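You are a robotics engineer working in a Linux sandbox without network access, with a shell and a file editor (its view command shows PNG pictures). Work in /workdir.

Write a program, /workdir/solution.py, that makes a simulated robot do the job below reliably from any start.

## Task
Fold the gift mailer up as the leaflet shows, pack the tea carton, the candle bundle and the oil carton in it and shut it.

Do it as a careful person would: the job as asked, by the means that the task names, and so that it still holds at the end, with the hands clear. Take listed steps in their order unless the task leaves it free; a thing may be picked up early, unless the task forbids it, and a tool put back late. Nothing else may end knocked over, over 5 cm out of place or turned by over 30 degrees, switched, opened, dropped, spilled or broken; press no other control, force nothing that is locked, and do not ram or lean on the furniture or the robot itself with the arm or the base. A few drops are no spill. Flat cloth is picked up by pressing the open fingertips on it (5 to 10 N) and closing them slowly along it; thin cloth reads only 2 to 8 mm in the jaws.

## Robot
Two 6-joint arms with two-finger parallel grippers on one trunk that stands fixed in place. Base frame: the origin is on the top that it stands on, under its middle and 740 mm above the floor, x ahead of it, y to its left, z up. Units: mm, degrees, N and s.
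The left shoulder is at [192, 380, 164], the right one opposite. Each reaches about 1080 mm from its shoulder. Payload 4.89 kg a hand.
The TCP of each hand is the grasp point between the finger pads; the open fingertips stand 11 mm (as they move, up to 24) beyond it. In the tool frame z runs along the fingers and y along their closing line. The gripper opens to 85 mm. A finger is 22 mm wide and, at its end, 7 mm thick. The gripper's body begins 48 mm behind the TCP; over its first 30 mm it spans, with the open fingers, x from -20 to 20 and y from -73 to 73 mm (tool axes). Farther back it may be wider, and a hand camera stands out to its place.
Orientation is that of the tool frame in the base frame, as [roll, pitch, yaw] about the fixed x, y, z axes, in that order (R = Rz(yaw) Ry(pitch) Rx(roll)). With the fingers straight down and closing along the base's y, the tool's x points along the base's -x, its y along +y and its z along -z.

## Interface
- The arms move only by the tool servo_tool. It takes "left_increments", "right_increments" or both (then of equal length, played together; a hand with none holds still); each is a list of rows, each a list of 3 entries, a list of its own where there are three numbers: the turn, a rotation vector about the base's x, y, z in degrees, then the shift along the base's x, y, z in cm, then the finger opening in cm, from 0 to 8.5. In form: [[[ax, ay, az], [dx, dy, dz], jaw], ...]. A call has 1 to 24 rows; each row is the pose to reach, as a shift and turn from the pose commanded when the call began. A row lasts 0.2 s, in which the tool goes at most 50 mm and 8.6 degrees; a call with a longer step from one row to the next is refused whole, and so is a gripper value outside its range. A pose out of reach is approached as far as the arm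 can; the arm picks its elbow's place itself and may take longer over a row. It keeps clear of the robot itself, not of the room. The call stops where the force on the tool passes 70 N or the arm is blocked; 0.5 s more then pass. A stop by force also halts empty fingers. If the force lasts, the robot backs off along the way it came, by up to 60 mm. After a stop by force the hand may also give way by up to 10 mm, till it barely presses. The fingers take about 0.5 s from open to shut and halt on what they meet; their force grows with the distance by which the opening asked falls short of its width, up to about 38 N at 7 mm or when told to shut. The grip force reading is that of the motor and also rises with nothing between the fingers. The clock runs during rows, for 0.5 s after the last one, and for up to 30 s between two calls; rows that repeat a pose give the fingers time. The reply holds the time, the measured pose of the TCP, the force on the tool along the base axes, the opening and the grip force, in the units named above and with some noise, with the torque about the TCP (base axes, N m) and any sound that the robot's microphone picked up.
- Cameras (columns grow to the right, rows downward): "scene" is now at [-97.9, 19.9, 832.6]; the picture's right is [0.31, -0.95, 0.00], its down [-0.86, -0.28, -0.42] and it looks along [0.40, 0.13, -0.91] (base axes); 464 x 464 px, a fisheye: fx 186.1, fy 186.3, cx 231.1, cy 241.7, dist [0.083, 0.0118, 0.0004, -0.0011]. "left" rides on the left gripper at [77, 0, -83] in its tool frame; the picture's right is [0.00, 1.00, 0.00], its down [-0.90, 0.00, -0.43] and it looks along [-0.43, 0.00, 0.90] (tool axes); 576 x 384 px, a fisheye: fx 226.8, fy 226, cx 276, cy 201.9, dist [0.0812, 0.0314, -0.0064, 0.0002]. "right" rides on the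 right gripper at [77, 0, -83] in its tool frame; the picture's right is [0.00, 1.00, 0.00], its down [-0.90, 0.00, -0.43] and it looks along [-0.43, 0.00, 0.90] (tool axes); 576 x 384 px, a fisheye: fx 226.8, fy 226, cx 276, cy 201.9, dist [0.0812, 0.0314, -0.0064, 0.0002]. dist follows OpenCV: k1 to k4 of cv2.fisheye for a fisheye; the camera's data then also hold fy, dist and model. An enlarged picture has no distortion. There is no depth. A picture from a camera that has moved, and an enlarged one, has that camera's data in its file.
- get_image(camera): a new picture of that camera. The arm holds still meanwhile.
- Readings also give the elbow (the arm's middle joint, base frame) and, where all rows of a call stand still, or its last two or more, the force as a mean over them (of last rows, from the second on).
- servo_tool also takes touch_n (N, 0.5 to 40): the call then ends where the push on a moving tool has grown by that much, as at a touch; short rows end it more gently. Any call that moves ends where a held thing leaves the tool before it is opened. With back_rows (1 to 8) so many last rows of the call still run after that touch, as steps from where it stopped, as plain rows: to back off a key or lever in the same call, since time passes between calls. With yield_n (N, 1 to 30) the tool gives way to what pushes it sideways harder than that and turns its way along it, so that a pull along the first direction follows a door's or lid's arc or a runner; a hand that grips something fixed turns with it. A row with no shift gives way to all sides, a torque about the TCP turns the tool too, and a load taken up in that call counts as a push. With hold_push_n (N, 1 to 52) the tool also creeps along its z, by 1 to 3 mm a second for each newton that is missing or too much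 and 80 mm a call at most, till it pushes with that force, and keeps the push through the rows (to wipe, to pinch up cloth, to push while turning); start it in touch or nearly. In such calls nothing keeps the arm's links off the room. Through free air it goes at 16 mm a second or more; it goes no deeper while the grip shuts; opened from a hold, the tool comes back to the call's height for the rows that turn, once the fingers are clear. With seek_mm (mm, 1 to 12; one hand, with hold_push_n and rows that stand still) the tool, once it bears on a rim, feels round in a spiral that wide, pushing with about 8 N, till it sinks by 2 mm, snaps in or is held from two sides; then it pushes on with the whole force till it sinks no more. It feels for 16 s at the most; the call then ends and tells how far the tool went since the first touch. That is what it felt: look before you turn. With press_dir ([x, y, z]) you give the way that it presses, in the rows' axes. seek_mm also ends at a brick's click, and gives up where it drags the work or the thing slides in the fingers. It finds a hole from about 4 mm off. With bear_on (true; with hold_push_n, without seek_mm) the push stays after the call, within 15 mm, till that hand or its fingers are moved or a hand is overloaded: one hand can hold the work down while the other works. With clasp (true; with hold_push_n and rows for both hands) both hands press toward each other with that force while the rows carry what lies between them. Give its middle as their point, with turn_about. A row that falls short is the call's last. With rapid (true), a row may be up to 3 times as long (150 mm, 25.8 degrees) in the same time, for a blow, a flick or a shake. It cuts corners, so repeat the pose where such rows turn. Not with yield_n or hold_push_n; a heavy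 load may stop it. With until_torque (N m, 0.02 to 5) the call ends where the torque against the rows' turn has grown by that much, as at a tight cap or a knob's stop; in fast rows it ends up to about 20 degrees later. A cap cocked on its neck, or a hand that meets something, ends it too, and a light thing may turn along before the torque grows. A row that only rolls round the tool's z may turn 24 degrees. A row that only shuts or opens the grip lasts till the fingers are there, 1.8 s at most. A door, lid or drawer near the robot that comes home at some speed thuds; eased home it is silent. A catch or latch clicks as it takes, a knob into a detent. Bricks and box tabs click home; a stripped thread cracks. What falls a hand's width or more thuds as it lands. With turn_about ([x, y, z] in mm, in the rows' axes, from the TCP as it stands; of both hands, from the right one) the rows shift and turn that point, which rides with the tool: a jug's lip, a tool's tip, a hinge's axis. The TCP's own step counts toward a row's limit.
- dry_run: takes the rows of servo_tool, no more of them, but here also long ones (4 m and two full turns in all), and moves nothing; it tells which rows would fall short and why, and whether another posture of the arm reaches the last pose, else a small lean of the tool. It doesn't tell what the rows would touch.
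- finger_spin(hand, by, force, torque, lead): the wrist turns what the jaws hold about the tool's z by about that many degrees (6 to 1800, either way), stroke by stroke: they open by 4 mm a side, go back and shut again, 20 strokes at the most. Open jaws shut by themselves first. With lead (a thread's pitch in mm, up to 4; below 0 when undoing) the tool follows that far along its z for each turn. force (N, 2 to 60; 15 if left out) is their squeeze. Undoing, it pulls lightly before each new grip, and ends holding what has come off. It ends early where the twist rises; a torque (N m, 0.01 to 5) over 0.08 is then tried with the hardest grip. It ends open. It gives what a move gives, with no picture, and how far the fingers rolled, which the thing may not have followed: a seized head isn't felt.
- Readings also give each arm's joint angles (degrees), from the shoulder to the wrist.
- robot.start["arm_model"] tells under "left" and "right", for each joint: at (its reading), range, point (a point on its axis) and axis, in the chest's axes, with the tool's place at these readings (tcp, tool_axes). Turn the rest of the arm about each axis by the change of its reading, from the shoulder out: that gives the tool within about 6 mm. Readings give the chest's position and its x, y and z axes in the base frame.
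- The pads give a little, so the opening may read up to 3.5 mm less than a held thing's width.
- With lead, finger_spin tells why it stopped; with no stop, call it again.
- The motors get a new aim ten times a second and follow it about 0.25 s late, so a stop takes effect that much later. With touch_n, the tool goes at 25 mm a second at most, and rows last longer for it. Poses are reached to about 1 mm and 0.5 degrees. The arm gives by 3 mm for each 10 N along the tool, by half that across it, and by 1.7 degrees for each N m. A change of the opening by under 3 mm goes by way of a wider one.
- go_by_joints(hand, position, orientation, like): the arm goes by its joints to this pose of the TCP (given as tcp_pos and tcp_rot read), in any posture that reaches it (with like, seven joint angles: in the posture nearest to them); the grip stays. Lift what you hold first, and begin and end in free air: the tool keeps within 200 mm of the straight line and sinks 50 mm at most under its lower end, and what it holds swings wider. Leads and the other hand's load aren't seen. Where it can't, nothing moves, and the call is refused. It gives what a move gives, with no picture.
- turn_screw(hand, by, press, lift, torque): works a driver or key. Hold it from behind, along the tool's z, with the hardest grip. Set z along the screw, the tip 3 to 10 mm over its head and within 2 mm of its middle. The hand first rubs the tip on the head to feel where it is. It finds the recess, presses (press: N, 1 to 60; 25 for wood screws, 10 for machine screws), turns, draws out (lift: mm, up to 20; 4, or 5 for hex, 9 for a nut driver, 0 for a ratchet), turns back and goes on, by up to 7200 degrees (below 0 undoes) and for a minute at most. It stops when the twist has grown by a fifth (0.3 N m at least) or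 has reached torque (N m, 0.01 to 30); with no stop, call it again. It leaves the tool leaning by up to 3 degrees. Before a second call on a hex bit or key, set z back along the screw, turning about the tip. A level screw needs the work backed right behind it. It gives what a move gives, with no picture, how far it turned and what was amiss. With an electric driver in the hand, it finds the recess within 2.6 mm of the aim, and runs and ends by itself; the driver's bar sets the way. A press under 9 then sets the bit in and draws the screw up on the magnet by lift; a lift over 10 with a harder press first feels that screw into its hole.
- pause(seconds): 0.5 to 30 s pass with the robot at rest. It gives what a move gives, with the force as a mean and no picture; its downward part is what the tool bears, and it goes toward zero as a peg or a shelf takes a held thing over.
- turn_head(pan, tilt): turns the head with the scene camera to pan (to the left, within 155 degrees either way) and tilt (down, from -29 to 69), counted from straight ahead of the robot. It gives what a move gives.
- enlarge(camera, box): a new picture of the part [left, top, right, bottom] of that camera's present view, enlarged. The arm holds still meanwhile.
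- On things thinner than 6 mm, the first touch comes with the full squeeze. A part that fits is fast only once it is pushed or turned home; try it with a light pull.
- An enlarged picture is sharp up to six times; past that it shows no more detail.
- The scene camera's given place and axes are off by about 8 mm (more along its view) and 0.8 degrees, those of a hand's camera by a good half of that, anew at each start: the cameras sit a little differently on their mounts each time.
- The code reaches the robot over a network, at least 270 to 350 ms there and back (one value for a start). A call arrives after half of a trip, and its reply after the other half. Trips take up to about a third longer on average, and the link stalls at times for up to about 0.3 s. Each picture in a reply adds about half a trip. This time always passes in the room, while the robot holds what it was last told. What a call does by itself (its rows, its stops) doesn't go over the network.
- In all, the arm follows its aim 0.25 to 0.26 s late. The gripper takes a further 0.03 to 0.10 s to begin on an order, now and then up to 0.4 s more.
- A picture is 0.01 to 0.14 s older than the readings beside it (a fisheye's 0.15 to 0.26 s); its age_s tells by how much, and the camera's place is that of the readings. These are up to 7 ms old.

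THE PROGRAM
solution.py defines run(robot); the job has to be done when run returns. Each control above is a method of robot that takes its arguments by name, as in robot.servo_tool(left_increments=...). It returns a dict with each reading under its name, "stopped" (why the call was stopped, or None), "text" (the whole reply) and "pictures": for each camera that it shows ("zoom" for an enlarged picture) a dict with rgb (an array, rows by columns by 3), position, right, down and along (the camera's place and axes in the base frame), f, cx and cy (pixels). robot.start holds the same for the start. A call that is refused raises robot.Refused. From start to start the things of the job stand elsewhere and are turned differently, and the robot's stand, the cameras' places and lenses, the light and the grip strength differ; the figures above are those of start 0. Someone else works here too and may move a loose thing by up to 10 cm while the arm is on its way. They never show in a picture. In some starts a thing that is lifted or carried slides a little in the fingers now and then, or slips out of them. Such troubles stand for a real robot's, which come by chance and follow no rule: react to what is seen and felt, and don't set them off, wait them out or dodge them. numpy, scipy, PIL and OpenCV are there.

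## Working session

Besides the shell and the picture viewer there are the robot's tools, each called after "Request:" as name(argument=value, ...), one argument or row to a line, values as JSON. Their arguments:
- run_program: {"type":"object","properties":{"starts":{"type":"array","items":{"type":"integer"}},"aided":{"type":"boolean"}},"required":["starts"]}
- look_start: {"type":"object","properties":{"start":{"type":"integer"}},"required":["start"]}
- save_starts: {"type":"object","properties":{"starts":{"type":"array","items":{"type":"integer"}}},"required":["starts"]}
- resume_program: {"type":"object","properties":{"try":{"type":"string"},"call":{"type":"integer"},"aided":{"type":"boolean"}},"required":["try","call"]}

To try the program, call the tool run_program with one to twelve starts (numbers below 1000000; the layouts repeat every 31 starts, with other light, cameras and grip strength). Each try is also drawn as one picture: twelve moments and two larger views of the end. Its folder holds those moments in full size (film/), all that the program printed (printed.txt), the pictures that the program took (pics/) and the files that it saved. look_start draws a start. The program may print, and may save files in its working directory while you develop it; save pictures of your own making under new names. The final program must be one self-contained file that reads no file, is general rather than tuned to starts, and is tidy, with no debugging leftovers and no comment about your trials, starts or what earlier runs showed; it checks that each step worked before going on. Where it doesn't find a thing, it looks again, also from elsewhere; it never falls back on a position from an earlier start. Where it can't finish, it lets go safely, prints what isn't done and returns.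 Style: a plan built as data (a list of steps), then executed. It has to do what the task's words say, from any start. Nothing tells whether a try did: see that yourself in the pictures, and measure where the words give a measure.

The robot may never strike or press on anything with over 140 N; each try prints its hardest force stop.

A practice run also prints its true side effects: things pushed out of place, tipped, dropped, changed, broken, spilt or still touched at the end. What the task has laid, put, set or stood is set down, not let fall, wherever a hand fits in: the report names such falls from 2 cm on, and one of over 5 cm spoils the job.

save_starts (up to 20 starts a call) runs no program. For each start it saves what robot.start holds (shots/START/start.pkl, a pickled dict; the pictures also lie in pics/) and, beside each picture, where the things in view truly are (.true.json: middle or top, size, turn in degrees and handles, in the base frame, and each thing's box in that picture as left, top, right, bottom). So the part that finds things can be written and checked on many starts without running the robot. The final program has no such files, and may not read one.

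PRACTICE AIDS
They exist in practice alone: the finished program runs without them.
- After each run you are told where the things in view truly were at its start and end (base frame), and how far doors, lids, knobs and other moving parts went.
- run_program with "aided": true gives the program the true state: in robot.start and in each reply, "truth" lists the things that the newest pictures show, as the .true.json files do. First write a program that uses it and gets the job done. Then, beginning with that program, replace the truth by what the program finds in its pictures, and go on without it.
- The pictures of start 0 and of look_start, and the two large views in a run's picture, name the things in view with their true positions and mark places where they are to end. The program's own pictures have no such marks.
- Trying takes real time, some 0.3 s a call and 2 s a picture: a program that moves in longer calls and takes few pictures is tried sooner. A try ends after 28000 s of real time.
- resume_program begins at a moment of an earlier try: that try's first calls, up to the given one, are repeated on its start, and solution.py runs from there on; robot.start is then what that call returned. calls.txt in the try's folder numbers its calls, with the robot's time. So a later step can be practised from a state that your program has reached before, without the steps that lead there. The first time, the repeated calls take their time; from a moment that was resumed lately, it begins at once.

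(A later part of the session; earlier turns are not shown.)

Request:
run_program(
  starts=[160,161,162,163,164,165,166,167,168,181,182,201],
)

```text
start 160: the program ran to its end; ended at 986 s after 380 calls; force stops 0; side effects: none; picture: runs/108_start160/film.png
truly, at the start (base frame, mm): gift mailer middle [247.0, 394.0, 2.0], turned 96.0 degrees; tea carton middle [161.0, 732.0, 18.0], turned 86.0 degrees; gift mailer inside top [243.0, 394.0, 3.0], turned 96.0 degrees; candle bundle middle [320.0, 716.0, 18.0], turned 81.0 degrees; oil carton middle [240.0, 724.0, 20.0], turned 86.0 degrees; order board middle [245.0, 723.0, 4.0], turned 84.0 degrees; gift mailer left inner wall middle [269.0, 189.0, 2.0], turned to 0.0 degrees (shut 90.0, open 0.0); gift mailer left wall top middle [265.0, 225.0, 2.0], turned to 0.0 degrees (shut 90.0, open 0.0); gift mailer left front ear middle [354.0, 282.0, 2.0], turned to -0.0 degrees (shut 90.0, open 0.0); gift mailer left outer wall middle [261.0, 263.0, 2.0], turned to 0.0 degrees (shut 90.0, open 0.0); gift mailer right inner wall middle [226.0, 600.0, 2.0], turned to 0.0 degrees (shut 90.0, open 0.0); gift mailer right wall top middle [230.0, 563.0, 2.0], turned to 0.0 degrees (shut 90.0, open 0.0); gift mailer left back ear middle [166.0, 263.0, 2.0], turned to 0.0 degrees (shut 90.0, open 0.0)
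truly, at the end (base frame, mm): gift mailer middle [321.0, -2.0, 2.0], turned -91.0 degrees; tea carton middle [354.0, 26.0, 13.0], turned -91.0 degrees; gift mailer inside top [325.0, -2.0, 3.0], turned -91.0 degrees; candle bundle middle [287.0, 19.0, 13.0], turned -91.0 degrees; oil carton middle [328.0, -62.0, 15.0], turned -3.0 degrees; order board middle [245.0, 723.0, 4.0], turned 84.0 degrees
truly, parts that move: gift mailer left inner wall turns from 90 (shut) to 0 (open) degrees: 0 at the start, 0 to 110.1 on the way, 97.6 at the end; gift mailer left wall top turns from 90 (shut) to 0 (open) degrees: 0 at the start, -0.8 to 98.5 on the way, 81.7 at the end; gift mailer left front ear turns from 90 (shut) to 0 (open) degrees: -0 at the start, -27.9 to 152.6 on the way, 89.5 at the end; gift mailer left outer wall turns from 90 (shut) to 0 (open) degrees: 0 at the start, 0 to 90.4 on the way, 89.7 at the end; gift mailer right inner wall turns from 90 (shut) to 0 (open) degrees: 0 at the start, 0 to 108.8 on the way, 98.8 at the end; gift mailer right wall top turns from 90 (shut) to 0 (open) degrees: 0 at the start, -0.7 to 94.2 on the way, 80.5 at the end; gift mailer left back ear turns from 90 (shut) to 0 (open) degrees: 0 at the start, -73.9 to 148.1 on the way, 89.6 at the end; gift mailer right front ear turns from 90 (shut) to 0 (open) degrees: -0 at the start, -27.9 to 152.5 on the way, 89.5 at the end
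The mailer is folded, packed and shut.

start 161: the program ran to its end; ended at 1036 s after 415 calls; force stops 0; side effects: none; picture: runs/108_start161/film.png
truly, at the start (base frame, mm): gift mailer middle [107.0, -189.0, 2.0], turned -85.0 degrees; tea carton middle [325.0, -626.0, 18.0], turned -166.0 degrees; gift mailer inside top [111.0, -189.0, 3.0], turned -85.0 degrees; candle bundle middle [292.0, -470.0, 18.0], turned -171.0 degrees; oil carton middle [309.0, -548.0, 20.0], turned -166.0 degrees; mailer leaflet middle [562.0, -203.0, 133.0], turned -87.0 degrees; gift mailer tuck flap middle [386.0, -163.0, 2.0], turned to -0.0 degrees (shut 90.0, open 0.0); gift mailer left lid wing middle [286.0, -59.0, 2.0], turned to 0.0 degrees (shut 90.0, open 0.0); gift mailer lid middle [296.0, -171.0, 2.0], turned to -0.0 degrees (shut 90.0, open 0.0); gift mailer left back ear middle [189.0, -58.0, 2.0], turned to 0.0 degrees (shut 90.0, open 0.0); gift mailer back wall middle [203.0, -180.0, 2.0], turned to -0.0 degrees (shut 90.0, open 0.0); gift mailer right lid wing middle [307.0, -283.0, 2.0], turned to 0.0 degrees (shut 90.0, open 0.0)
truly, at the end (base frame, mm): gift mailer middle [296.0, -3.0, 2.0], turned -95.0 degrees; gift mailer inside top [300.0, -3.0, 3.0], turned -95.0 degrees; order board middle [308.0, -543.0, 4.0], turned -168.0 degrees
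truly, parts that move: gift mailer tuck flap turns from 90 (shut) to 0 (open) degrees: -0 at the start, -0 to 124.2 on the way, 88.5 at the end; gift mailer left lid wing turns from 90 (shut) to 0 (open) degrees: 0 at the start, -0.3 to 150.8 on the way, 89.1 at the end; gift mailer lid turns from 90 (shut) to 0 (open) degrees: -0 at the start, -60.5 to 91.1 on the way, 91 at the end; gift mailer left back ear turns from 90 (shut) to 0 (open) degrees: 0 at the start, -73.9 to 148 on the way, 89.6 at the end; gift mailer back wall turns from 90 (shut) to 0 (open) degrees: -0 at the start, -0 to 159.8 on the way, 91.1 at the end; gift mailer right lid wing turns from 90 (shut) to 0 (open) degrees: 0 at the start, -8.9 to 153 on the way, 89.6 at the end; gift mailer right back ear turns from 90 (shut) to 0 (open) degrees: 0 at the start, -73.9 to 157.2 on the way, 89.6 at the end; gift mailer left outer wall turns from 90 (shut) to 0 (open) degrees: 0 at the start, 0 to 90.4 on the way, 89.6 at the end
The mailer is folded, packed and shut.

start 162: the program ran to its end; ended at 934 s after 378 calls; force stops 0; side effects: none; picture: runs/108_start162/film.png
truly, at the start (base frame, mm): gift mailer middle [329.0, 342.0, 2.0], turned 80.0 degrees; tea carton middle [337.0, 766.0, 18.0], turned -86.0 degrees; gift mailer inside top [325.0, 342.0, 3.0], turned 80.0 degrees; candle bundle middle [177.0, 760.0, 18.0], turned -91.0 degrees; oil carton middle [257.0, 763.0, 20.0], turned -86.0 degrees; gift mailer left front ear middle [400.0, 204.0, 2.0], turned to -0.0 degrees (shut 90.0, open 0.0); order board middle [252.0, 763.0, 4.0], turned -88.0 degrees; gift mailer left inner wall middle [292.0, 138.0, 2.0], turned to 0.0 degrees (shut 90.0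, open 0.0); gift mailer left wall top middle [299.0, 174.0, 2.0], turned to 0.0 degrees (shut 90.0, open 0.0); gift mailer left outer wall middle [305.0, 211.0, 2.0], turned to 0.0 degrees (shut 90.0, open 0.0); gift mailer front wall middle [422.0, 325.0, 2.0], turned to 0.0 degrees (shut 90.0, open 0.0); gift mailer left back ear middle [214.0, 238.0, 2.0], turned to 0.0 degrees (shut 90.0, open 0.0)
truly, at the end (base frame, mm): gift mailer middle [322.0, -2.0, 2.0], turned -91.0 degrees; tea carton middle [356.0, 22.0, 13.0], turned 89.0 degrees; gift mailer inside top [326.0, -2.0, 3.0], turned -91.0 degrees; candle bundle middle [288.0, 23.0, 13.0], turned 89.0 degrees; oil carton middle [328.0, -60.0, 15.0], turned 179.0 degrees; order board middle [252.0, 763.0, 4.0], turned -88.0 degrees
truly, parts that move: gift mailer left front ear turns from 90 (shut) to 0 (open) degrees: -0 at the start, -29.4 to 152.5 on the way, 89.5 at the end; gift mailer left inner wall turns from 90 (shut) to 0 (open) degrees: 0 at the start, 0 to 109 on the way, 98.4 at the end; gift mailer left wall top turns from 90 (shut) to 0 (open) degrees: 0 at the start, -0.9 to 98 on the way, 80.9 at the end; gift mailer left outer wall turns from 90 (shut) to 0 (open) degrees: 0 at the start, 0 to 90.4 on the way, 89.7 at the end; gift mailer front wall turns from 90 (shut) to 0 (open) degrees: 0 at the start, 0 to 147.5 on the way, 83.9 at the end; gift mailer left back ear turns from 90 (shut) to 0 (open) degrees: 0 at the start, -75.9 to 147.7 on the way, 89.6 at the end; gift mailer right inner wall turns from 90 (shut) to 0 (open) degrees: 0 at the start, 0 to 108.7 on the way, 96.9 at the end; gift mailer right wall top turns from 90 (shut) to 0 (open) degrees: 0 at the start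, -0.9 to 98.8 on the way, 82.4 at the end
The mailer is folded, packed and shut.

start 163: the program ran to its end; ended at 912 s after 366 calls; force stops 0; side effects: none; picture: runs/108_start163/film.png
truly, at the start (base frame, mm): gift mailer middle [266.0, 335.0, 2.0], turned 73.0 degrees; tea carton middle [38.0, 762.0, 18.0], turned 73.0 degrees; gift mailer inside top [262.0, 336.0, 3.0], turned 73.0 degrees; candle bundle middle [189.0, 709.0, 18.0], turned 68.0 degrees; oil carton middle [114.0, 735.0, 20.0], turned 73.0 degrees; order board middle [118.0, 734.0, 4.0], turned 71.0 degrees; gift mailer left front ear middle [319.0, 190.0, 2.0], turned to -0.0 degrees (shut 90.0, open 0.0); gift mailer left inner wall middle [204.0, 138.0, 2.0], turned to 0.0 degrees (shut 90.0, open 0.0); gift mailer front wall middle [356.0, 307.0, 2.0], turned to 0.0 degrees (shut 90.0, open 0.0); gift mailer left wall top middle [215.0, 173.0, 2.0], turned to 0.0 degrees (shut 90.0, open 0.0); gift mailer left outer wall middle [226.0, 209.0, 2.0], turned to 0.0 degrees (shut 90.0, open 0.0); gift mailer right lid wing middle [118.0, 499.0, 2.0], turned to 0.0 degrees (shut 90.0, open 0.0)
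truly, at the end (base frame, mm): gift mailer middle [321.0, -1.0, 2.0], turned -91.0 degrees; tea carton middle [355.0, 26.0, 13.0], turned -91.0 degrees; gift mailer inside top [325.0, -1.0, 3.0], turned -91.0 degrees; candle bundle middle [285.0, 21.0, 13.0], turned -91.0 degrees; oil carton middle [331.0, -61.0, 15.0], turned -1.0 degrees; order board middle [118.0, 734.0, 4.0], turned 71.0 degrees
truly, parts that move: gift mailer left front ear turns from 90 (shut) to 0 (open) degrees: -0 at the start, -25.7 to 151.1 on the way, 89.5 at the end; gift mailer left inner wall turns from 90 (shut) to 0 (open) degrees: 0 at the start, 0 to 109.6 on the way, 98.8 at the end; gift mailer front wall turns from 90 (shut) to 0 (open) degrees: 0 at the start, 0 to 145.8 on the way, 83.8 at the end; gift mailer left wall top turns from 90 (shut) to 0 (open) degrees: 0 at the start, -0.9 to 97.8 on the way, 80.5 at the end; gift mailer left outer wall turns from 90 (shut) to 0 (open) degrees: 0 at the start, 0 to 90.4 on the way, 89.7 at the end; gift mailer right lid wing turns from 90 (shut) to 0 (open) degrees: 0 at the start, -0.4 to 153.2 on the way, 89.5 at the end; gift mailer right inner wall turns from 90 (shut) to 0 (open) degrees: 0 at the start, -0.1 to 109.5 on the way, 98.6 at the end; gift mailer right wall top turns from 90 (shut) to 0 (open) degrees: 0 at the start, -0.9 to 98.9 on the way, 80.8 at the end
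The mailer is folded, packed and shut.

start 164: the program ran to its end; ended at 1035 s after 408 calls; force stops 0; side effects: none; picture: runs/108_start164/film.png
truly, at the start (base frame, mm): gift mailer middle [332.0, 233.0, 2.0], turned 114.0 degrees; tea carton middle [236.0, 669.0, 18.0], turned 79.0 degrees; gift mailer inside top [328.0, 232.0, 3.0], turned 114.0 degrees; candle bundle middle [392.0, 634.0, 18.0], turned 74.0 degrees; oil carton middle [314.0, 652.0, 20.0], turned 79.0 degrees; gift mailer left inner wall middle [416.0, 45.0, 2.0], turned to 0.0 degrees (shut 90.0, open 0.0); gift mailer left wall top middle [401.0, 78.0, 2.0], turned to 0.0 degrees (shut 90.0, open 0.0); gift mailer left outer wall middle [386.0, 112.0, 2.0], turned to 0.0 degrees (shut 90.0, open 0.0); gift mailer left front ear middle [468.0, 160.0, 2.0], turned to -0.0 degrees (shut 90.0, open 0.0); gift mailer right inner wall middle [247.0, 422.0, 2.0], turned to 0.0 degrees (shut 90.0, open 0.0); gift mailer left back ear middle [296.0, 83.0, 2.0], turned to 0.0 degrees (shut 90.0, open 0.0); gift mailer right front ear middle [367.0, 384.0, 2.0], turned to -0.0 degrees (shut 90.0, open 0.0); gift mailer right wall top middle [262.0, 388.0, 2.0], turned to 0.0 degrees (shut 90.0, open 0.0); order board middle [319.0, 651.0, 4.0], turned 77.0 degrees; gift mailer right outer wall middle [277.0, 354.0, 2.0], turned to 0.0 degrees (shut 90.0, open 0.0); gift mailer front wall middle [418.0, 272.0, 2.0], turned to 0.0 degrees (shut 90.0, open 0.0)
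truly, at the end (base frame, mm): gift mailer middle [325.0, -1.0, 2.0], turned -92.0 degrees; tea carton middle [358.0, 26.0, 13.0], turned -93.0 degrees; gift mailer inside top [329.0, -1.0, 3.0], turned -92.0 degrees; candle bundle middle [289.0, 21.0, 13.0], turned -91.0 degrees; oil carton middle [330.0, -61.0, 15.0], turned -1.0 degrees; order board middle [319.0, 651.0, 4.0], turned 77.0 degrees
truly, parts that move: gift mailer left inner wall turns from 90 (shut) to 0 (open) degrees: 0 at the start, 0 to 109.9 on the way, 99 at the end; gift mailer left wall top turns from 90 (shut) to 0 (open) degrees: 0 at the start, -0.8 to 98 on the way, 80.3 at the end; gift mailer left outer wall turns from 90 (shut) to 0 (open) degrees: 0 at the start, 0 to 90.4 on the way, 89.7 at the end; gift mailer left front ear turns from 90 (shut) to 0 (open) degrees: -0 at the start, -30.6 to 151.4 on the way, 89.5 at the end; gift mailer right inner wall turns from 90 (shut) to 0 (open) degrees: 0 at the start, -0.1 to 108.8 on the way, 98 at the end; gift mailer left back ear turns from 90 (shut) to 0 (open) degrees: 0 at the start, -75.4 to 148.7 on the way, 89.6 at the end; gift mailer right front ear turns from 90 (shut) to 0 (open) degrees: -0 at the start, -30.6 to 153.4 on the way, 89.6 at the end; gift mailer right wall top turns from 90 (shut) to 0 (open) degrees: 0 at the start, -0.8 to 98.8 on the way, 81.4 at the end
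Trouble while trying to pack the candle bundle: the left hand lost its hold.
The mailer is folded, packed and shut.

start 165: the program ran to its end; ended at 926 s after 365 calls; force stops 0; side effects: none; picture: runs/108_start165/film.png
truly, at the start (base frame, mm): gift mailer middle [245.0, 303.0, 2.0], turned 57.0 degrees; tea carton middle [358.0, 672.0, 18.0], turned -99.0 degrees; gift mailer inside top [242.0, 306.0, 3.0], turned 57.0 degrees; candle bundle middle [201.0, 703.0, 18.0], turned -104.0 degrees; oil carton middle [279.0, 687.0, 20.0], turned -99.0 degrees; order board middle [275.0, 688.0, 4.0], turned -101.0 degrees; gift mailer left front ear middle [257.0, 149.0, 2.0], turned to -0.0 degrees (shut 90.0, open 0.0); gift mailer front wall middle [325.0, 251.0, 2.0], turned to 0.0 degrees (shut 90.0, open 0.0)
truly, at the end (base frame, mm): gift mailer middle [321.0, -2.0, 2.0], turned -91.0 degrees; tea carton middle [354.0, 24.0, 13.0], turned 90.0 degrees; gift mailer inside top [325.0, -2.0, 3.0], turned -91.0 degrees; candle bundle middle [287.0, 22.0, 13.0], turned 89.0 degrees; oil carton middle [323.0, -62.0, 15.0], turned 179.0 degrees; order board middle [275.0, 688.0, 4.0], turned -101.0 degrees
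truly, parts that move: gift mailer left front ear turns from 90 (shut) to 0 (open) degrees: -0 at the start, -27.9 to 151.7 on the way, 89.5 at the end; gift mailer front wall turns from 90 (shut) to 0 (open) degrees: 0 at the start, 0 to 147 on the way, 84 at the end; gift mailer right inner wall turns from 90 (shut) to 0 (open) degrees: 0 at the start, 0 to 109.1 on the way, 94.8 at the end; gift mailer left outer wall turns from 90 (shut) to 0 (open) degrees: 0 at the start, 0 to 90.4 on the way, 89.6 at the end; gift mailer left wall top turns from 90 (shut) to 0 (open) degrees: 0 at the start, -0.9 to 98.2 on the way, 84.2 at the end; gift mailer left inner wall turns from 90 (shut) to 0 (open) degrees: 0 at the start, 0 to 108.8 on the way, 95.2 at the end; gift mailer right front ear turns from 90 (shut) to 0 (open) degrees: -0 at the start, -27.9 to 153.1 on the way, 89.5 at the end; gift mailer left back ear turns from 90 (shut) to 0 (open) degrees: 0 at the start, -73.5 to 148.8 on the way, 89.6 at the end
The mailer is folded, packed and shut.

start 166: the program ran to its end; ended at 963 s after 371 calls; force stops 0; side effects: none; picture: runs/108_start166/film.png
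truly, at the start (base frame, mm): gift mailer middle [256.0, 377.0, 2.0], turned 68.0 degrees; tea carton middle [228.0, 760.0, 18.0], turned -87.0 degrees; gift mailer inside top [252.0, 378.0, 3.0], turned 68.0 degrees; candle bundle middle [68.0, 758.0, 18.0], turned -92.0 degrees; oil carton middle [148.0, 759.0, 20.0], turned -87.0 degrees; order board middle [143.0, 759.0, 4.0], turned -89.0 degrees; gift mailer left front ear middle [298.0, 228.0, 2.0], turned to -0.0 degrees (shut 90.0, open 0.0); gift mailer right lid wing middle [120.0, 551.0, 2.0], turned to 0.0 degrees (shut 90.0, open 0.0); gift mailer left inner wall middle [180.0, 185.0, 2.0], turned to 0.0 degrees (shut 90.0, open 0.0); gift mailer front wall middle [344.0, 342.0, 2.0], turned to 0.0 degrees (shut 90.0, open 0.0); gift mailer left wall top middle [193.0, 219.0, 2.0], turned to 0.0 degrees (shut 90.0, open 0.0); gift mailer left outer wall middle [207.0, 254.0, 2.0], turned to 0.0 degrees (shut 90.0, open 0.0); gift mailer right back ear middle [213.0, 525.0, 2.0], turned to 0.0 degrees (shut 90.0, open 0.0); gift mailer right inner wall middle [331.0, 569.0, 2.0], turned to 0.0 degrees (shut 90.0, open 0.0)
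truly, at the end (base frame, mm): gift mailer middle [318.0, -9.0, 2.0], turned -94.0 degrees; tea carton middle [352.0, 18.0, 13.0], turned 86.0 degrees; gift mailer inside top [322.0, -9.0, 3.0], turned -94.0 degrees; candle bundle middle [285.0, 17.0, 13.0], turned 86.0 degrees; oil carton middle [319.0, -68.0, 15.0], turned 176.0 degrees; order board middle [143.0, 759.0, 4.0], turned -89.0 degrees
truly, parts that move: gift mailer left front ear turns from 90 (shut) to 0 (open) degrees: -0 at the start, -26.7 to 153.6 on the way, 89.8 at the end; gift mailer right lid wing turns from 90 (shut) to 0 (open) degrees: 0 at the start, -1.2 to 153.2 on the way, 89.7 at the end; gift mailer left inner wall turns from 90 (shut) to 0 (open) degrees: 0 at the start, 0 to 105.7 on the way, 93.8 at the end; gift mailer front wall turns from 90 (shut) to 0 (open) degrees: 0 at the start, 0 to 146.1 on the way, 84.1 at the end; gift mailer left wall top turns from 90 (shut) to 0 (open) degrees: 0 at the start, -0.8 to 98.1 on the way, 85.5 at the end; gift mailer left outer wall turns from 90 (shut) to 0 (open) degrees: 0 at the start, 0 to 90.4 on the way, 89.6 at the end; gift mailer right back ear turns from 90 (shut) to 0 (open) degrees: 0 at the start, -74.8 to 149.2 on the way, 89.6 at the end; gift mailer right inner wall turns from 90 (shut) to 0 (open) degrees: 0 at the start, 0 to 109.4 on the way, 98.6 at the end
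The mailer is folded, packed and shut.

start 167: the program ran to its end; ended at 1005 s after 409 calls; force stops 0; side effects: none; picture: runs/108_start167/film.png
truly, at the start (base frame, mm): gift mailer middle [326.0, 399.0, 2.0], turned 77.0 degrees; tea carton middle [323.0, 726.0, 18.0], turned -90.0 degrees; gift mailer inside top [322.0, 400.0, 3.0], turned 77.0 degrees; candle bundle middle [163.0, 732.0, 18.0], turned -95.0 degrees; oil carton middle [243.0, 729.0, 20.0], turned -90.0 degrees; order board middle [238.0, 729.0, 4.0], turned -92.0 degrees; gift mailer left front ear middle [390.0, 259.0, 2.0], turned to -0.0 degrees (shut 90.0, open 0.0); gift mailer left inner wall middle [280.0, 198.0, 2.0], turned to 0.0 degrees (shut 90.0, open 0.0); gift mailer left wall top middle [288.0, 234.0, 2.0], turned to 0.0 degrees (shut 90.0, open 0.0); gift mailer left outer wall middle [296.0, 270.0, 2.0], turned to 0.0 degrees (shut 90.0, open 0.0); gift mailer right inner wall middle [373.0, 601.0, 2.0], turned to 0.0 degrees (shut 90.0, open 0.0); gift mailer front wall middle [419.0, 378.0, 2.0], turned to 0.0 degrees (shut 90.0, open 0.0); gift mailer right wall top middle [365.0, 565.0, 2.0], turned to 0.0 degrees (shut 90.0, open 0.0)
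truly, at the end (base frame, mm): gift mailer middle [324.0, -1.0, 2.0], turned -91.0 degrees; tea carton middle [358.0, 27.0, 13.0], turned 89.0 degrees; gift mailer inside top [328.0, -1.0, 3.0], turned -91.0 degrees; candle bundle middle [289.0, 21.0, 13.0], turned 89.0 degrees; oil carton middle [327.0, -62.0, 15.0], turned 179.0 degrees; order board middle [238.0, 729.0, 4.0], turned -92.0 degrees
truly, parts that move: gift mailer left front ear turns from 90 (shut) to 0 (open) degrees: -0 at the start, -25.5 to 151.6 on the way, 89.5 at the end; gift mailer left inner wall turns from 90 (shut) to 0 (open) degrees: 0 at the start, 0 to 108.4 on the way, 99 at the end; gift mailer left wall top turns from 90 (shut) to 0 (open) degrees: 0 at the start, -0.8 to 98.5 on the way, 80.3 at the end; gift mailer left outer wall turns from 90 (shut) to 0 (open) degrees: 0 at the start, 0 to 90.4 on the way, 89.7 at the end; gift mailer right inner wall turns from 90 (shut) to 0 (open) degrees: 0 at the start, 0 to 109.6 on the way, 98.2 at the end; gift mailer front wall turns from 90 (shut) to 0 (open) degrees: 0 at the start, 0 to 145.7 on the way, 83.8 at the end; gift mailer right wall top turns from 90 (shut) to 0 (open) degrees: 0 at the start, -0.9 to 98 on the way, 81.1 at the end; gift mailer right outer wall turns from 90 (shut) to 0 (open) degrees: 0 at the start, 0 to 90.4 on the way, 89.7 at the end
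The mailer is folded, packed and shut.

start 168: the program ran to its end; ended at 952 s after 379 calls; force stops 0; side effects: none; picture: runs/108_start168/film.png
truly, at the start (base frame, mm): gift mailer middle [272.0, 354.0, 2.0], turned 108.0 degrees; tea carton middle [129.0, 712.0, 18.0], turned 84.0 degrees; gift mailer inside top [268.0, 353.0, 3.0], turned 108.0 degrees; candle bundle middle [287.0, 690.0, 18.0], turned 79.0 degrees; oil carton middle [208.0, 701.0, 20.0], turned 84.0 degrees; gift mailer left inner wall middle [335.0, 157.0, 2.0], turned to 0.0 degrees (shut 90.0, open 0.0); gift mailer left wall top middle [324.0, 192.0, 2.0], turned to 0.0 degrees (shut 90.0, open 0.0); gift mailer left front ear middle [399.0, 266.0, 2.0], turned to -0.0 degrees (shut 90.0, open 0.0); gift mailer left outer wall middle [313.0, 228.0, 2.0], turned to 0.0 degrees (shut 90.0, open 0.0); order board middle [213.0, 700.0, 4.0], turned 82.0 degrees; gift mailer left back ear middle [220.0, 209.0, 2.0], turned to 0.0 degrees (shut 90.0, open 0.0); gift mailer front wall middle [363.0, 383.0, 2.0], turned to 0.0 degrees (shut 90.0, open 0.0)
truly, at the end (base frame, mm): gift mailer middle [321.0, 6.0, 2.0], turned -93.0 degrees; tea carton middle [355.0, 24.0, 13.0], turned -93.0 degrees; gift mailer inside top [325.0, 6.0, 3.0], turned -93.0 degrees; candle bundle middle [288.0, 28.0, 13.0], turned -93.0 degrees; oil carton middle [333.0, -59.0, 15.0], turned -3.0 degrees; order board middle [213.0, 700.0, 4.0], turned 82.0 degrees
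truly, parts that move: gift mailer left inner wall turns from 90 (shut) to 0 (open) degrees: 0 at the start, 0 to 109.1 on the way, 94.8 at the end; gift mailer left wall top turns from 90 (shut) to 0 (open) degrees: 0 at the start, -0.9 to 98.8 on the way, 84.5 at the end; gift mailer left front ear turns from 90 (shut) to 0 (open) degrees: -0 at the start, -27.9 to 152.5 on the way, 89.6 at the end; gift mailer left outer wall turns from 90 (shut) to 0 (open) degrees: 0 at the start, 0 to 90.4 on the way, 89.6 at the end; gift mailer left back ear turns from 90 (shut) to 0 (open) degrees: 0 at the start, -75.7 to 149.5 on the way, 89.6 at the end; gift mailer front wall turns from 90 (shut) to 0 (open) degrees: 0 at the start, 0 to 147 on the way, 84 at the end; gift mailer right inner wall turns from 90 (shut) to 0 (open) degrees: 0 at the start, 0 to 109.1 on the way, 96.2 at the end; gift mailer right front ear turns from 90 (shut) to 0 (open) degrees: -0 at the start, -27.9 to 151.7 on the way, 89.5 at the end
The mailer is folded, packed and shut.

start 181: the program ran to its end; ended at 962 s after 380 calls; force stops 0; side effects: none; picture: runs/108_start181/film.png
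truly, at the start (base frame, mm): gift mailer middle [266.0, 351.0, 2.0], turned 59.0 degrees; tea carton middle [160.0, 724.0, 18.0], turned 93.0 degrees; gift mailer inside top [263.0, 353.0, 3.0], turned 59.0 degrees; candle bundle middle [320.0, 726.0, 18.0], turned 88.0 degrees; oil carton middle [240.0, 725.0, 20.0], turned 93.0 degrees; order board middle [245.0, 725.0, 4.0], turned 91.0 degrees; gift mailer left front ear middle [284.0, 198.0, 2.0], turned to -0.0 degrees (shut 90.0, open 0.0); gift mailer front wall middle [348.0, 302.0, 2.0], turned to 0.0 degrees (shut 90.0, open 0.0); gift mailer left wall top middle [178.0, 206.0, 2.0], turned to 0.0 degrees (shut 90.0, open 0.0); gift mailer left outer wall middle [198.0, 238.0, 2.0], turned to 0.0 degrees (shut 90.0, open 0.0); gift mailer left inner wall middle [159.0, 174.0, 2.0], turned to 0.0 degrees (shut 90.0, open 0.0)
truly, at the end (base frame, mm): gift mailer middle [315.0, -7.0, 2.0], turned -95.0 degrees; tea carton middle [349.0, 19.0, 13.0], turned -96.0 degrees; gift mailer inside top [319.0, -7.0, 3.0], turned -95.0 degrees; candle bundle middle [280.0, 19.0, 13.0], turned -95.0 degrees; oil carton middle [312.0, -66.0, 15.0], turned -6.0 degrees; order board middle [245.0, 725.0, 4.0], turned 91.0 degrees
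truly, parts that move: gift mailer left front ear turns from 90 (shut) to 0 (open) degrees: -0 at the start, -24.3 to 150.9 on the way, 89.5 at the end; gift mailer front wall turns from 90 (shut) to 0 (open) degrees: 0 at the start, 0 to 145.3 on the way, 83.9 at the end; gift mailer left wall top turns from 90 (shut) to 0 (open) degrees: 0 at the start, -0.9 to 98.9 on the way, 80.7 at the end; gift mailer left outer wall turns from 90 (shut) to 0 (open) degrees: 0 at the start, 0 to 90.4 on the way, 89.7 at the end; gift mailer left inner wall turns from 90 (shut) to 0 (open) degrees: 0 at the start, 0 to 109.4 on the way, 98.6 at the end; gift mailer right inner wall turns from 90 (shut) to 0 (open) degrees: 0 at the start, 0 to 109.3 on the way, 95 at the end; gift mailer right wall top turns from 90 (shut) to 0 (open) degrees: 0 at the start, -0.8 to 98.6 on the way, 84.4 at the end; gift mailer right back ear turns from 90 (shut) to 0 (open) degrees: 0 at the start, -74.9 to 159.3 on the way, 89.6 at the end
Trouble while trying to pack the candle bundle: a finger came down on something at the candle bundle.
The mailer is folded, packed and shut.

start 182: the program ran to its end; ended at 1295 s after 514 calls; force stops 2, the hardest at 70 N; side effects: none; picture: runs/108_start182/film.png
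truly, at the start (base frame, mm): gift mailer middle [200.0, 227.0, 2.0], turned 113.0 degrees; tea carton middle [123.0, 613.0, 18.0], turned 87.0 degrees; gift mailer inside top [197.0, 225.0, 3.0], turned 113.0 degrees; candle bundle middle [283.0, 598.0, 18.0], turned 82.0 degrees; oil carton middle [203.0, 605.0, 20.0], turned 87.0 degrees; gift mailer left inner wall middle [281.0, 37.0, 2.0], turned to 0.0 degrees (shut 90.0, open 0.0); gift mailer left wall top middle [267.0, 71.0, 2.0], turned to 0.0 degrees (shut 90.0, open 0.0); gift mailer left front ear middle [335.0, 151.0, 2.0], turned to -0.0 degrees (shut 90.0, open 0.0); gift mailer left outer wall middle [252.0, 105.0, 2.0], turned to 0.0 degrees (shut 90.0, open 0.0); gift mailer left back ear middle [162.0, 77.0, 2.0], turned to 0.0 degrees (shut 90.0, open 0.0); order board middle [208.0, 605.0, 4.0], turned 85.0 degrees; gift mailer front wall middle [288.0, 264.0, 2.0], turned to 0.0 degrees (shut 90.0, open 0.0)
truly, at the end (base frame, mm): gift mailer middle [207.0, 3.0, 2.0], turned -87.0 degrees; tea carton middle [233.0, 24.0, 13.0], turned -88.0 degrees; gift mailer inside top [211.0, 4.0, 3.0], turned -87.0 degrees; candle bundle middle [166.0, 23.0, 13.0], turned -87.0 degrees; oil carton middle [216.0, -61.0, 15.0], turned 2.0 degrees; order board middle [208.0, 605.0, 4.0], turned 85.0 degrees
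truly, parts that move: gift mailer left inner wall turns from 90 (shut) to 0 (open) degrees: 0 at the start, 0 to 109.2 on the way, 98.9 at the end; gift mailer left wall top turns from 90 (shut) to 0 (open) degrees: 0 at the start, -0.9 to 98.7 on the way, 80.4 at the end; gift mailer left front ear turns from 90 (shut) to 0 (open) degrees: -0 at the start, -31.9 to 152.4 on the way, 89.6 at the end; gift mailer left outer wall turns from 90 (shut) to 0 (open) degrees: 0 at the start, 0 to 90.4 on the way, 89.7 at the end; gift mailer left back ear turns from 90 (shut) to 0 (open) degrees: 0 at the start, -71.7 to 147.8 on the way, 89.6 at the end; gift mailer front wall turns from 90 (shut) to 0 (open) degrees: 0 at the start, 0 to 148 on the way, 89.8 at the end; gift mailer back wall turns from 90 (shut) to 0 (open) degrees: -0 at the start, -0.1 to 159.1 on the way, 91.1 at the end; gift mailer right front ear turns from 90 (shut) to 0 (open) degrees: -0 at the start, -31.9 to 151.4 on the way, 89.5 at the end
It did not work to roll the right wall in and lock its tabs.
It did not work to fold the right wing in.
It did not work to fold the right wing in.
Trouble while trying to fold the right wing in: the mailer is not where it was.
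Trouble while trying to fold the right wing in: the mailer is not where it was.
Trouble while trying to fold the right wing in: the mailer is not where it was.
Trouble while trying to fold the right wing in: the mailer is not where it was.
Trouble while trying to fold the right wing in: the mailer is not where it was.
Not done: fold the right wing in; fold the left wing in; tuck the flap in and shut the lid.

start 201: the program ran to its end; ended at 1071 s after 431 calls; force stops 0; side effects: none; picture: runs/108_start201/film.png
truly, at the start (base frame, mm): gift mailer middle [310.0, 286.0, 2.0], turned 100.0 degrees; tea carton middle [-16.0, 655.0, 18.0], turned 86.0 degrees; gift mailer inside top [306.0, 285.0, 3.0], turned 100.0 degrees; candle bundle middle [143.0, 639.0, 18.0], turned 81.0 degrees; oil carton middle [64.0, 647.0, 20.0], turned 86.0 degrees; gift mailer left inner wall middle [347.0, 83.0, 2.0], turned to 0.0 degrees (shut 90.0, open 0.0); gift mailer left front ear middle [425.0, 182.0, 2.0], turned to -0.0 degrees (shut 90.0, open 0.0); gift mailer left wall top middle [341.0, 119.0, 2.0], turned to 0.0 degrees (shut 90.0, open 0.0); gift mailer left outer wall middle [334.0, 156.0, 2.0], turned to 0.0 degrees (shut 90.0, open 0.0); gift mailer left back ear middle [239.0, 149.0, 2.0], turned to 0.0 degrees (shut 90.0, open 0.0); order board middle [69.0, 646.0, 4.0], turned 84.0 degrees; gift mailer front wall middle [404.0, 303.0, 2.0], turned to 0.0 degrees (shut 90.0, open 0.0); gift mailer right inner wall middle [273.0, 489.0, 2.0], turned to 0.0 degrees (shut 90.0, open 0.0); gift mailer right wall top middle [279.0, 453.0, 2.0], turned to 0.0 degrees (shut 90.0, open 0.0); gift mailer left lid wing middle [143.0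, 141.0, 2.0], turned to 0.0 degrees (shut 90.0, open 0.0); gift mailer back wall middle [216.0, 269.0, 2.0], turned to -0.0 degrees (shut 90.0, open 0.0)
truly, at the end (base frame, mm): gift mailer middle [323.0, -3.0, 2.0], turned -90.0 degrees; tea carton middle [356.0, 25.0, 13.0], turned -90.0 degrees; gift mailer inside top [327.0, -3.0, 3.0], turned -90.0 degrees; candle bundle middle [289.0, 14.0, 13.0], turned -90.0 degrees; oil carton middle [329.0, -65.0, 15.0], turned 0.0 degrees; order board middle [68.0, 648.0, 4.0], turned 85.0 degrees
truly, parts that move: gift mailer left inner wall turns from 90 (shut) to 0 (open) degrees: 0 at the start, 0 to 109.8 on the way, 98.8 at the end; gift mailer left front ear turns from 90 (shut) to 0 (open) degrees: -0 at the start, -26.8 to 152.7 on the way, 89.6 at the end; gift mailer left wall top turns from 90 (shut) to 0 (open) degrees: 0 at the start, -0.8 to 98.6 on the way, 80.6 at the end; gift mailer left outer wall turns from 90 (shut) to 0 (open) degrees: 0 at the start, 0 to 90.4 on the way, 89.7 at the end; gift mailer left back ear turns from 90 (shut) to 0 (open) degrees: 0 at the start, -73.8 to 149.6 on the way, 89.6 at the end; gift mailer front wall turns from 90 (shut) to 0 (open) degrees: 0 at the start, 0 to 146.2 on the way, 83.8 at the end; gift mailer right inner wall turns from 90 (shut) to 0 (open) degrees: 0 at the start, 0 to 103.7 on the way, 98 at the end; gift mailer right wall top turns from 90 (shut) to 0 (open) degrees: 0 at the start, -0.9 to 98.8 on the way, 81.3 at the end
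Trouble while trying to pack the oil carton: the oil carton is not between the fingers.
The mailer is folded, packed and shut.
```

```bash
cd /workdir && python3 - <<'E'
import glob
from PIL import Image, ImageDraw
W=Image.new('RGB',(1800,1200))
for i,d in enumerate(sorted(glob.glob('runs/108_start*'))):
    fs=sorted(glob.glob(d+'/pics/*_zoom.png'))
    for k,f in enumerate((fs[-3],fs[-1])):
        im=Image.open(f).convert('RGB').resize((300,300)); ImageDraw.Draw(im).text((5,5),d[-3:]+' '+f[-12:],fill='white')
        W.paste(im,(i%3*600+k*300,i//3*300))
W.save('/tmp/ends.png')
E
```

```text
(no output)
```

View /tmp/ends.png

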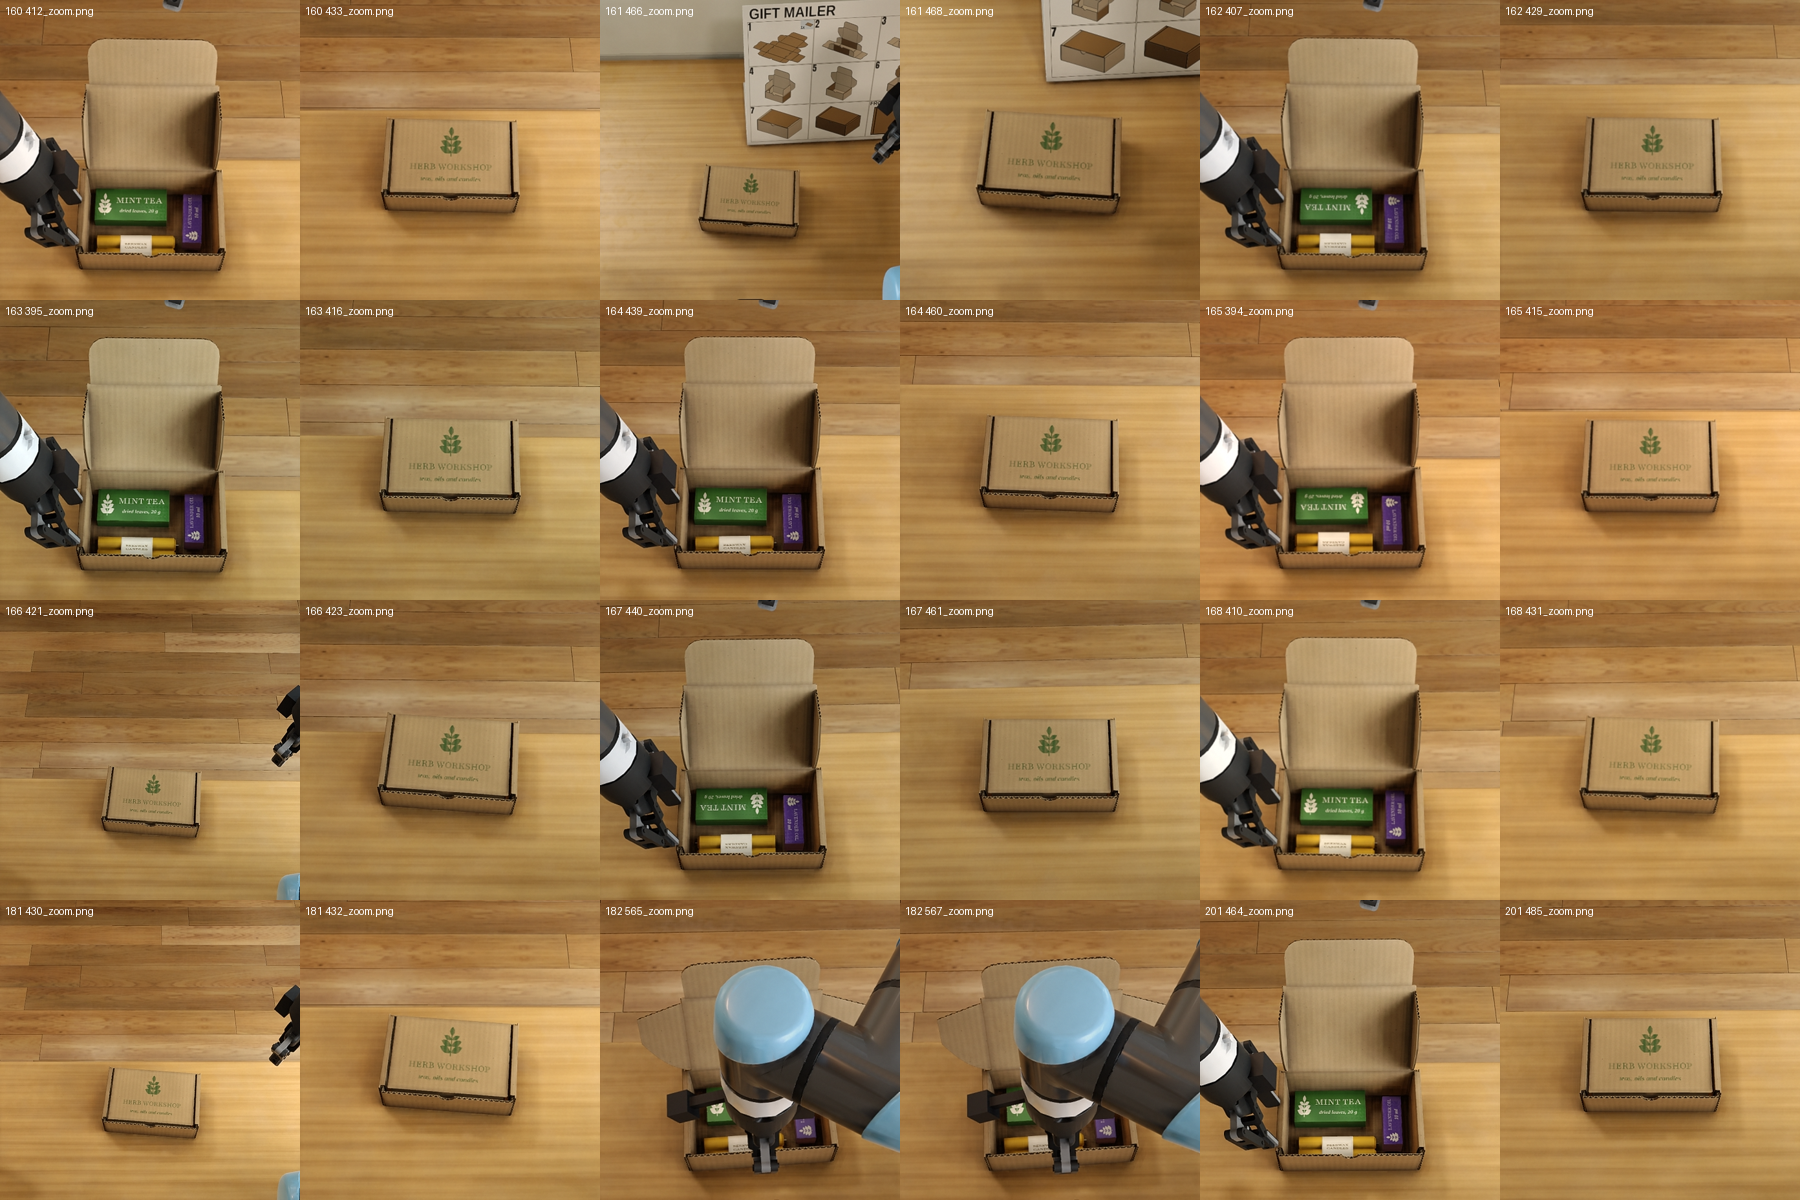

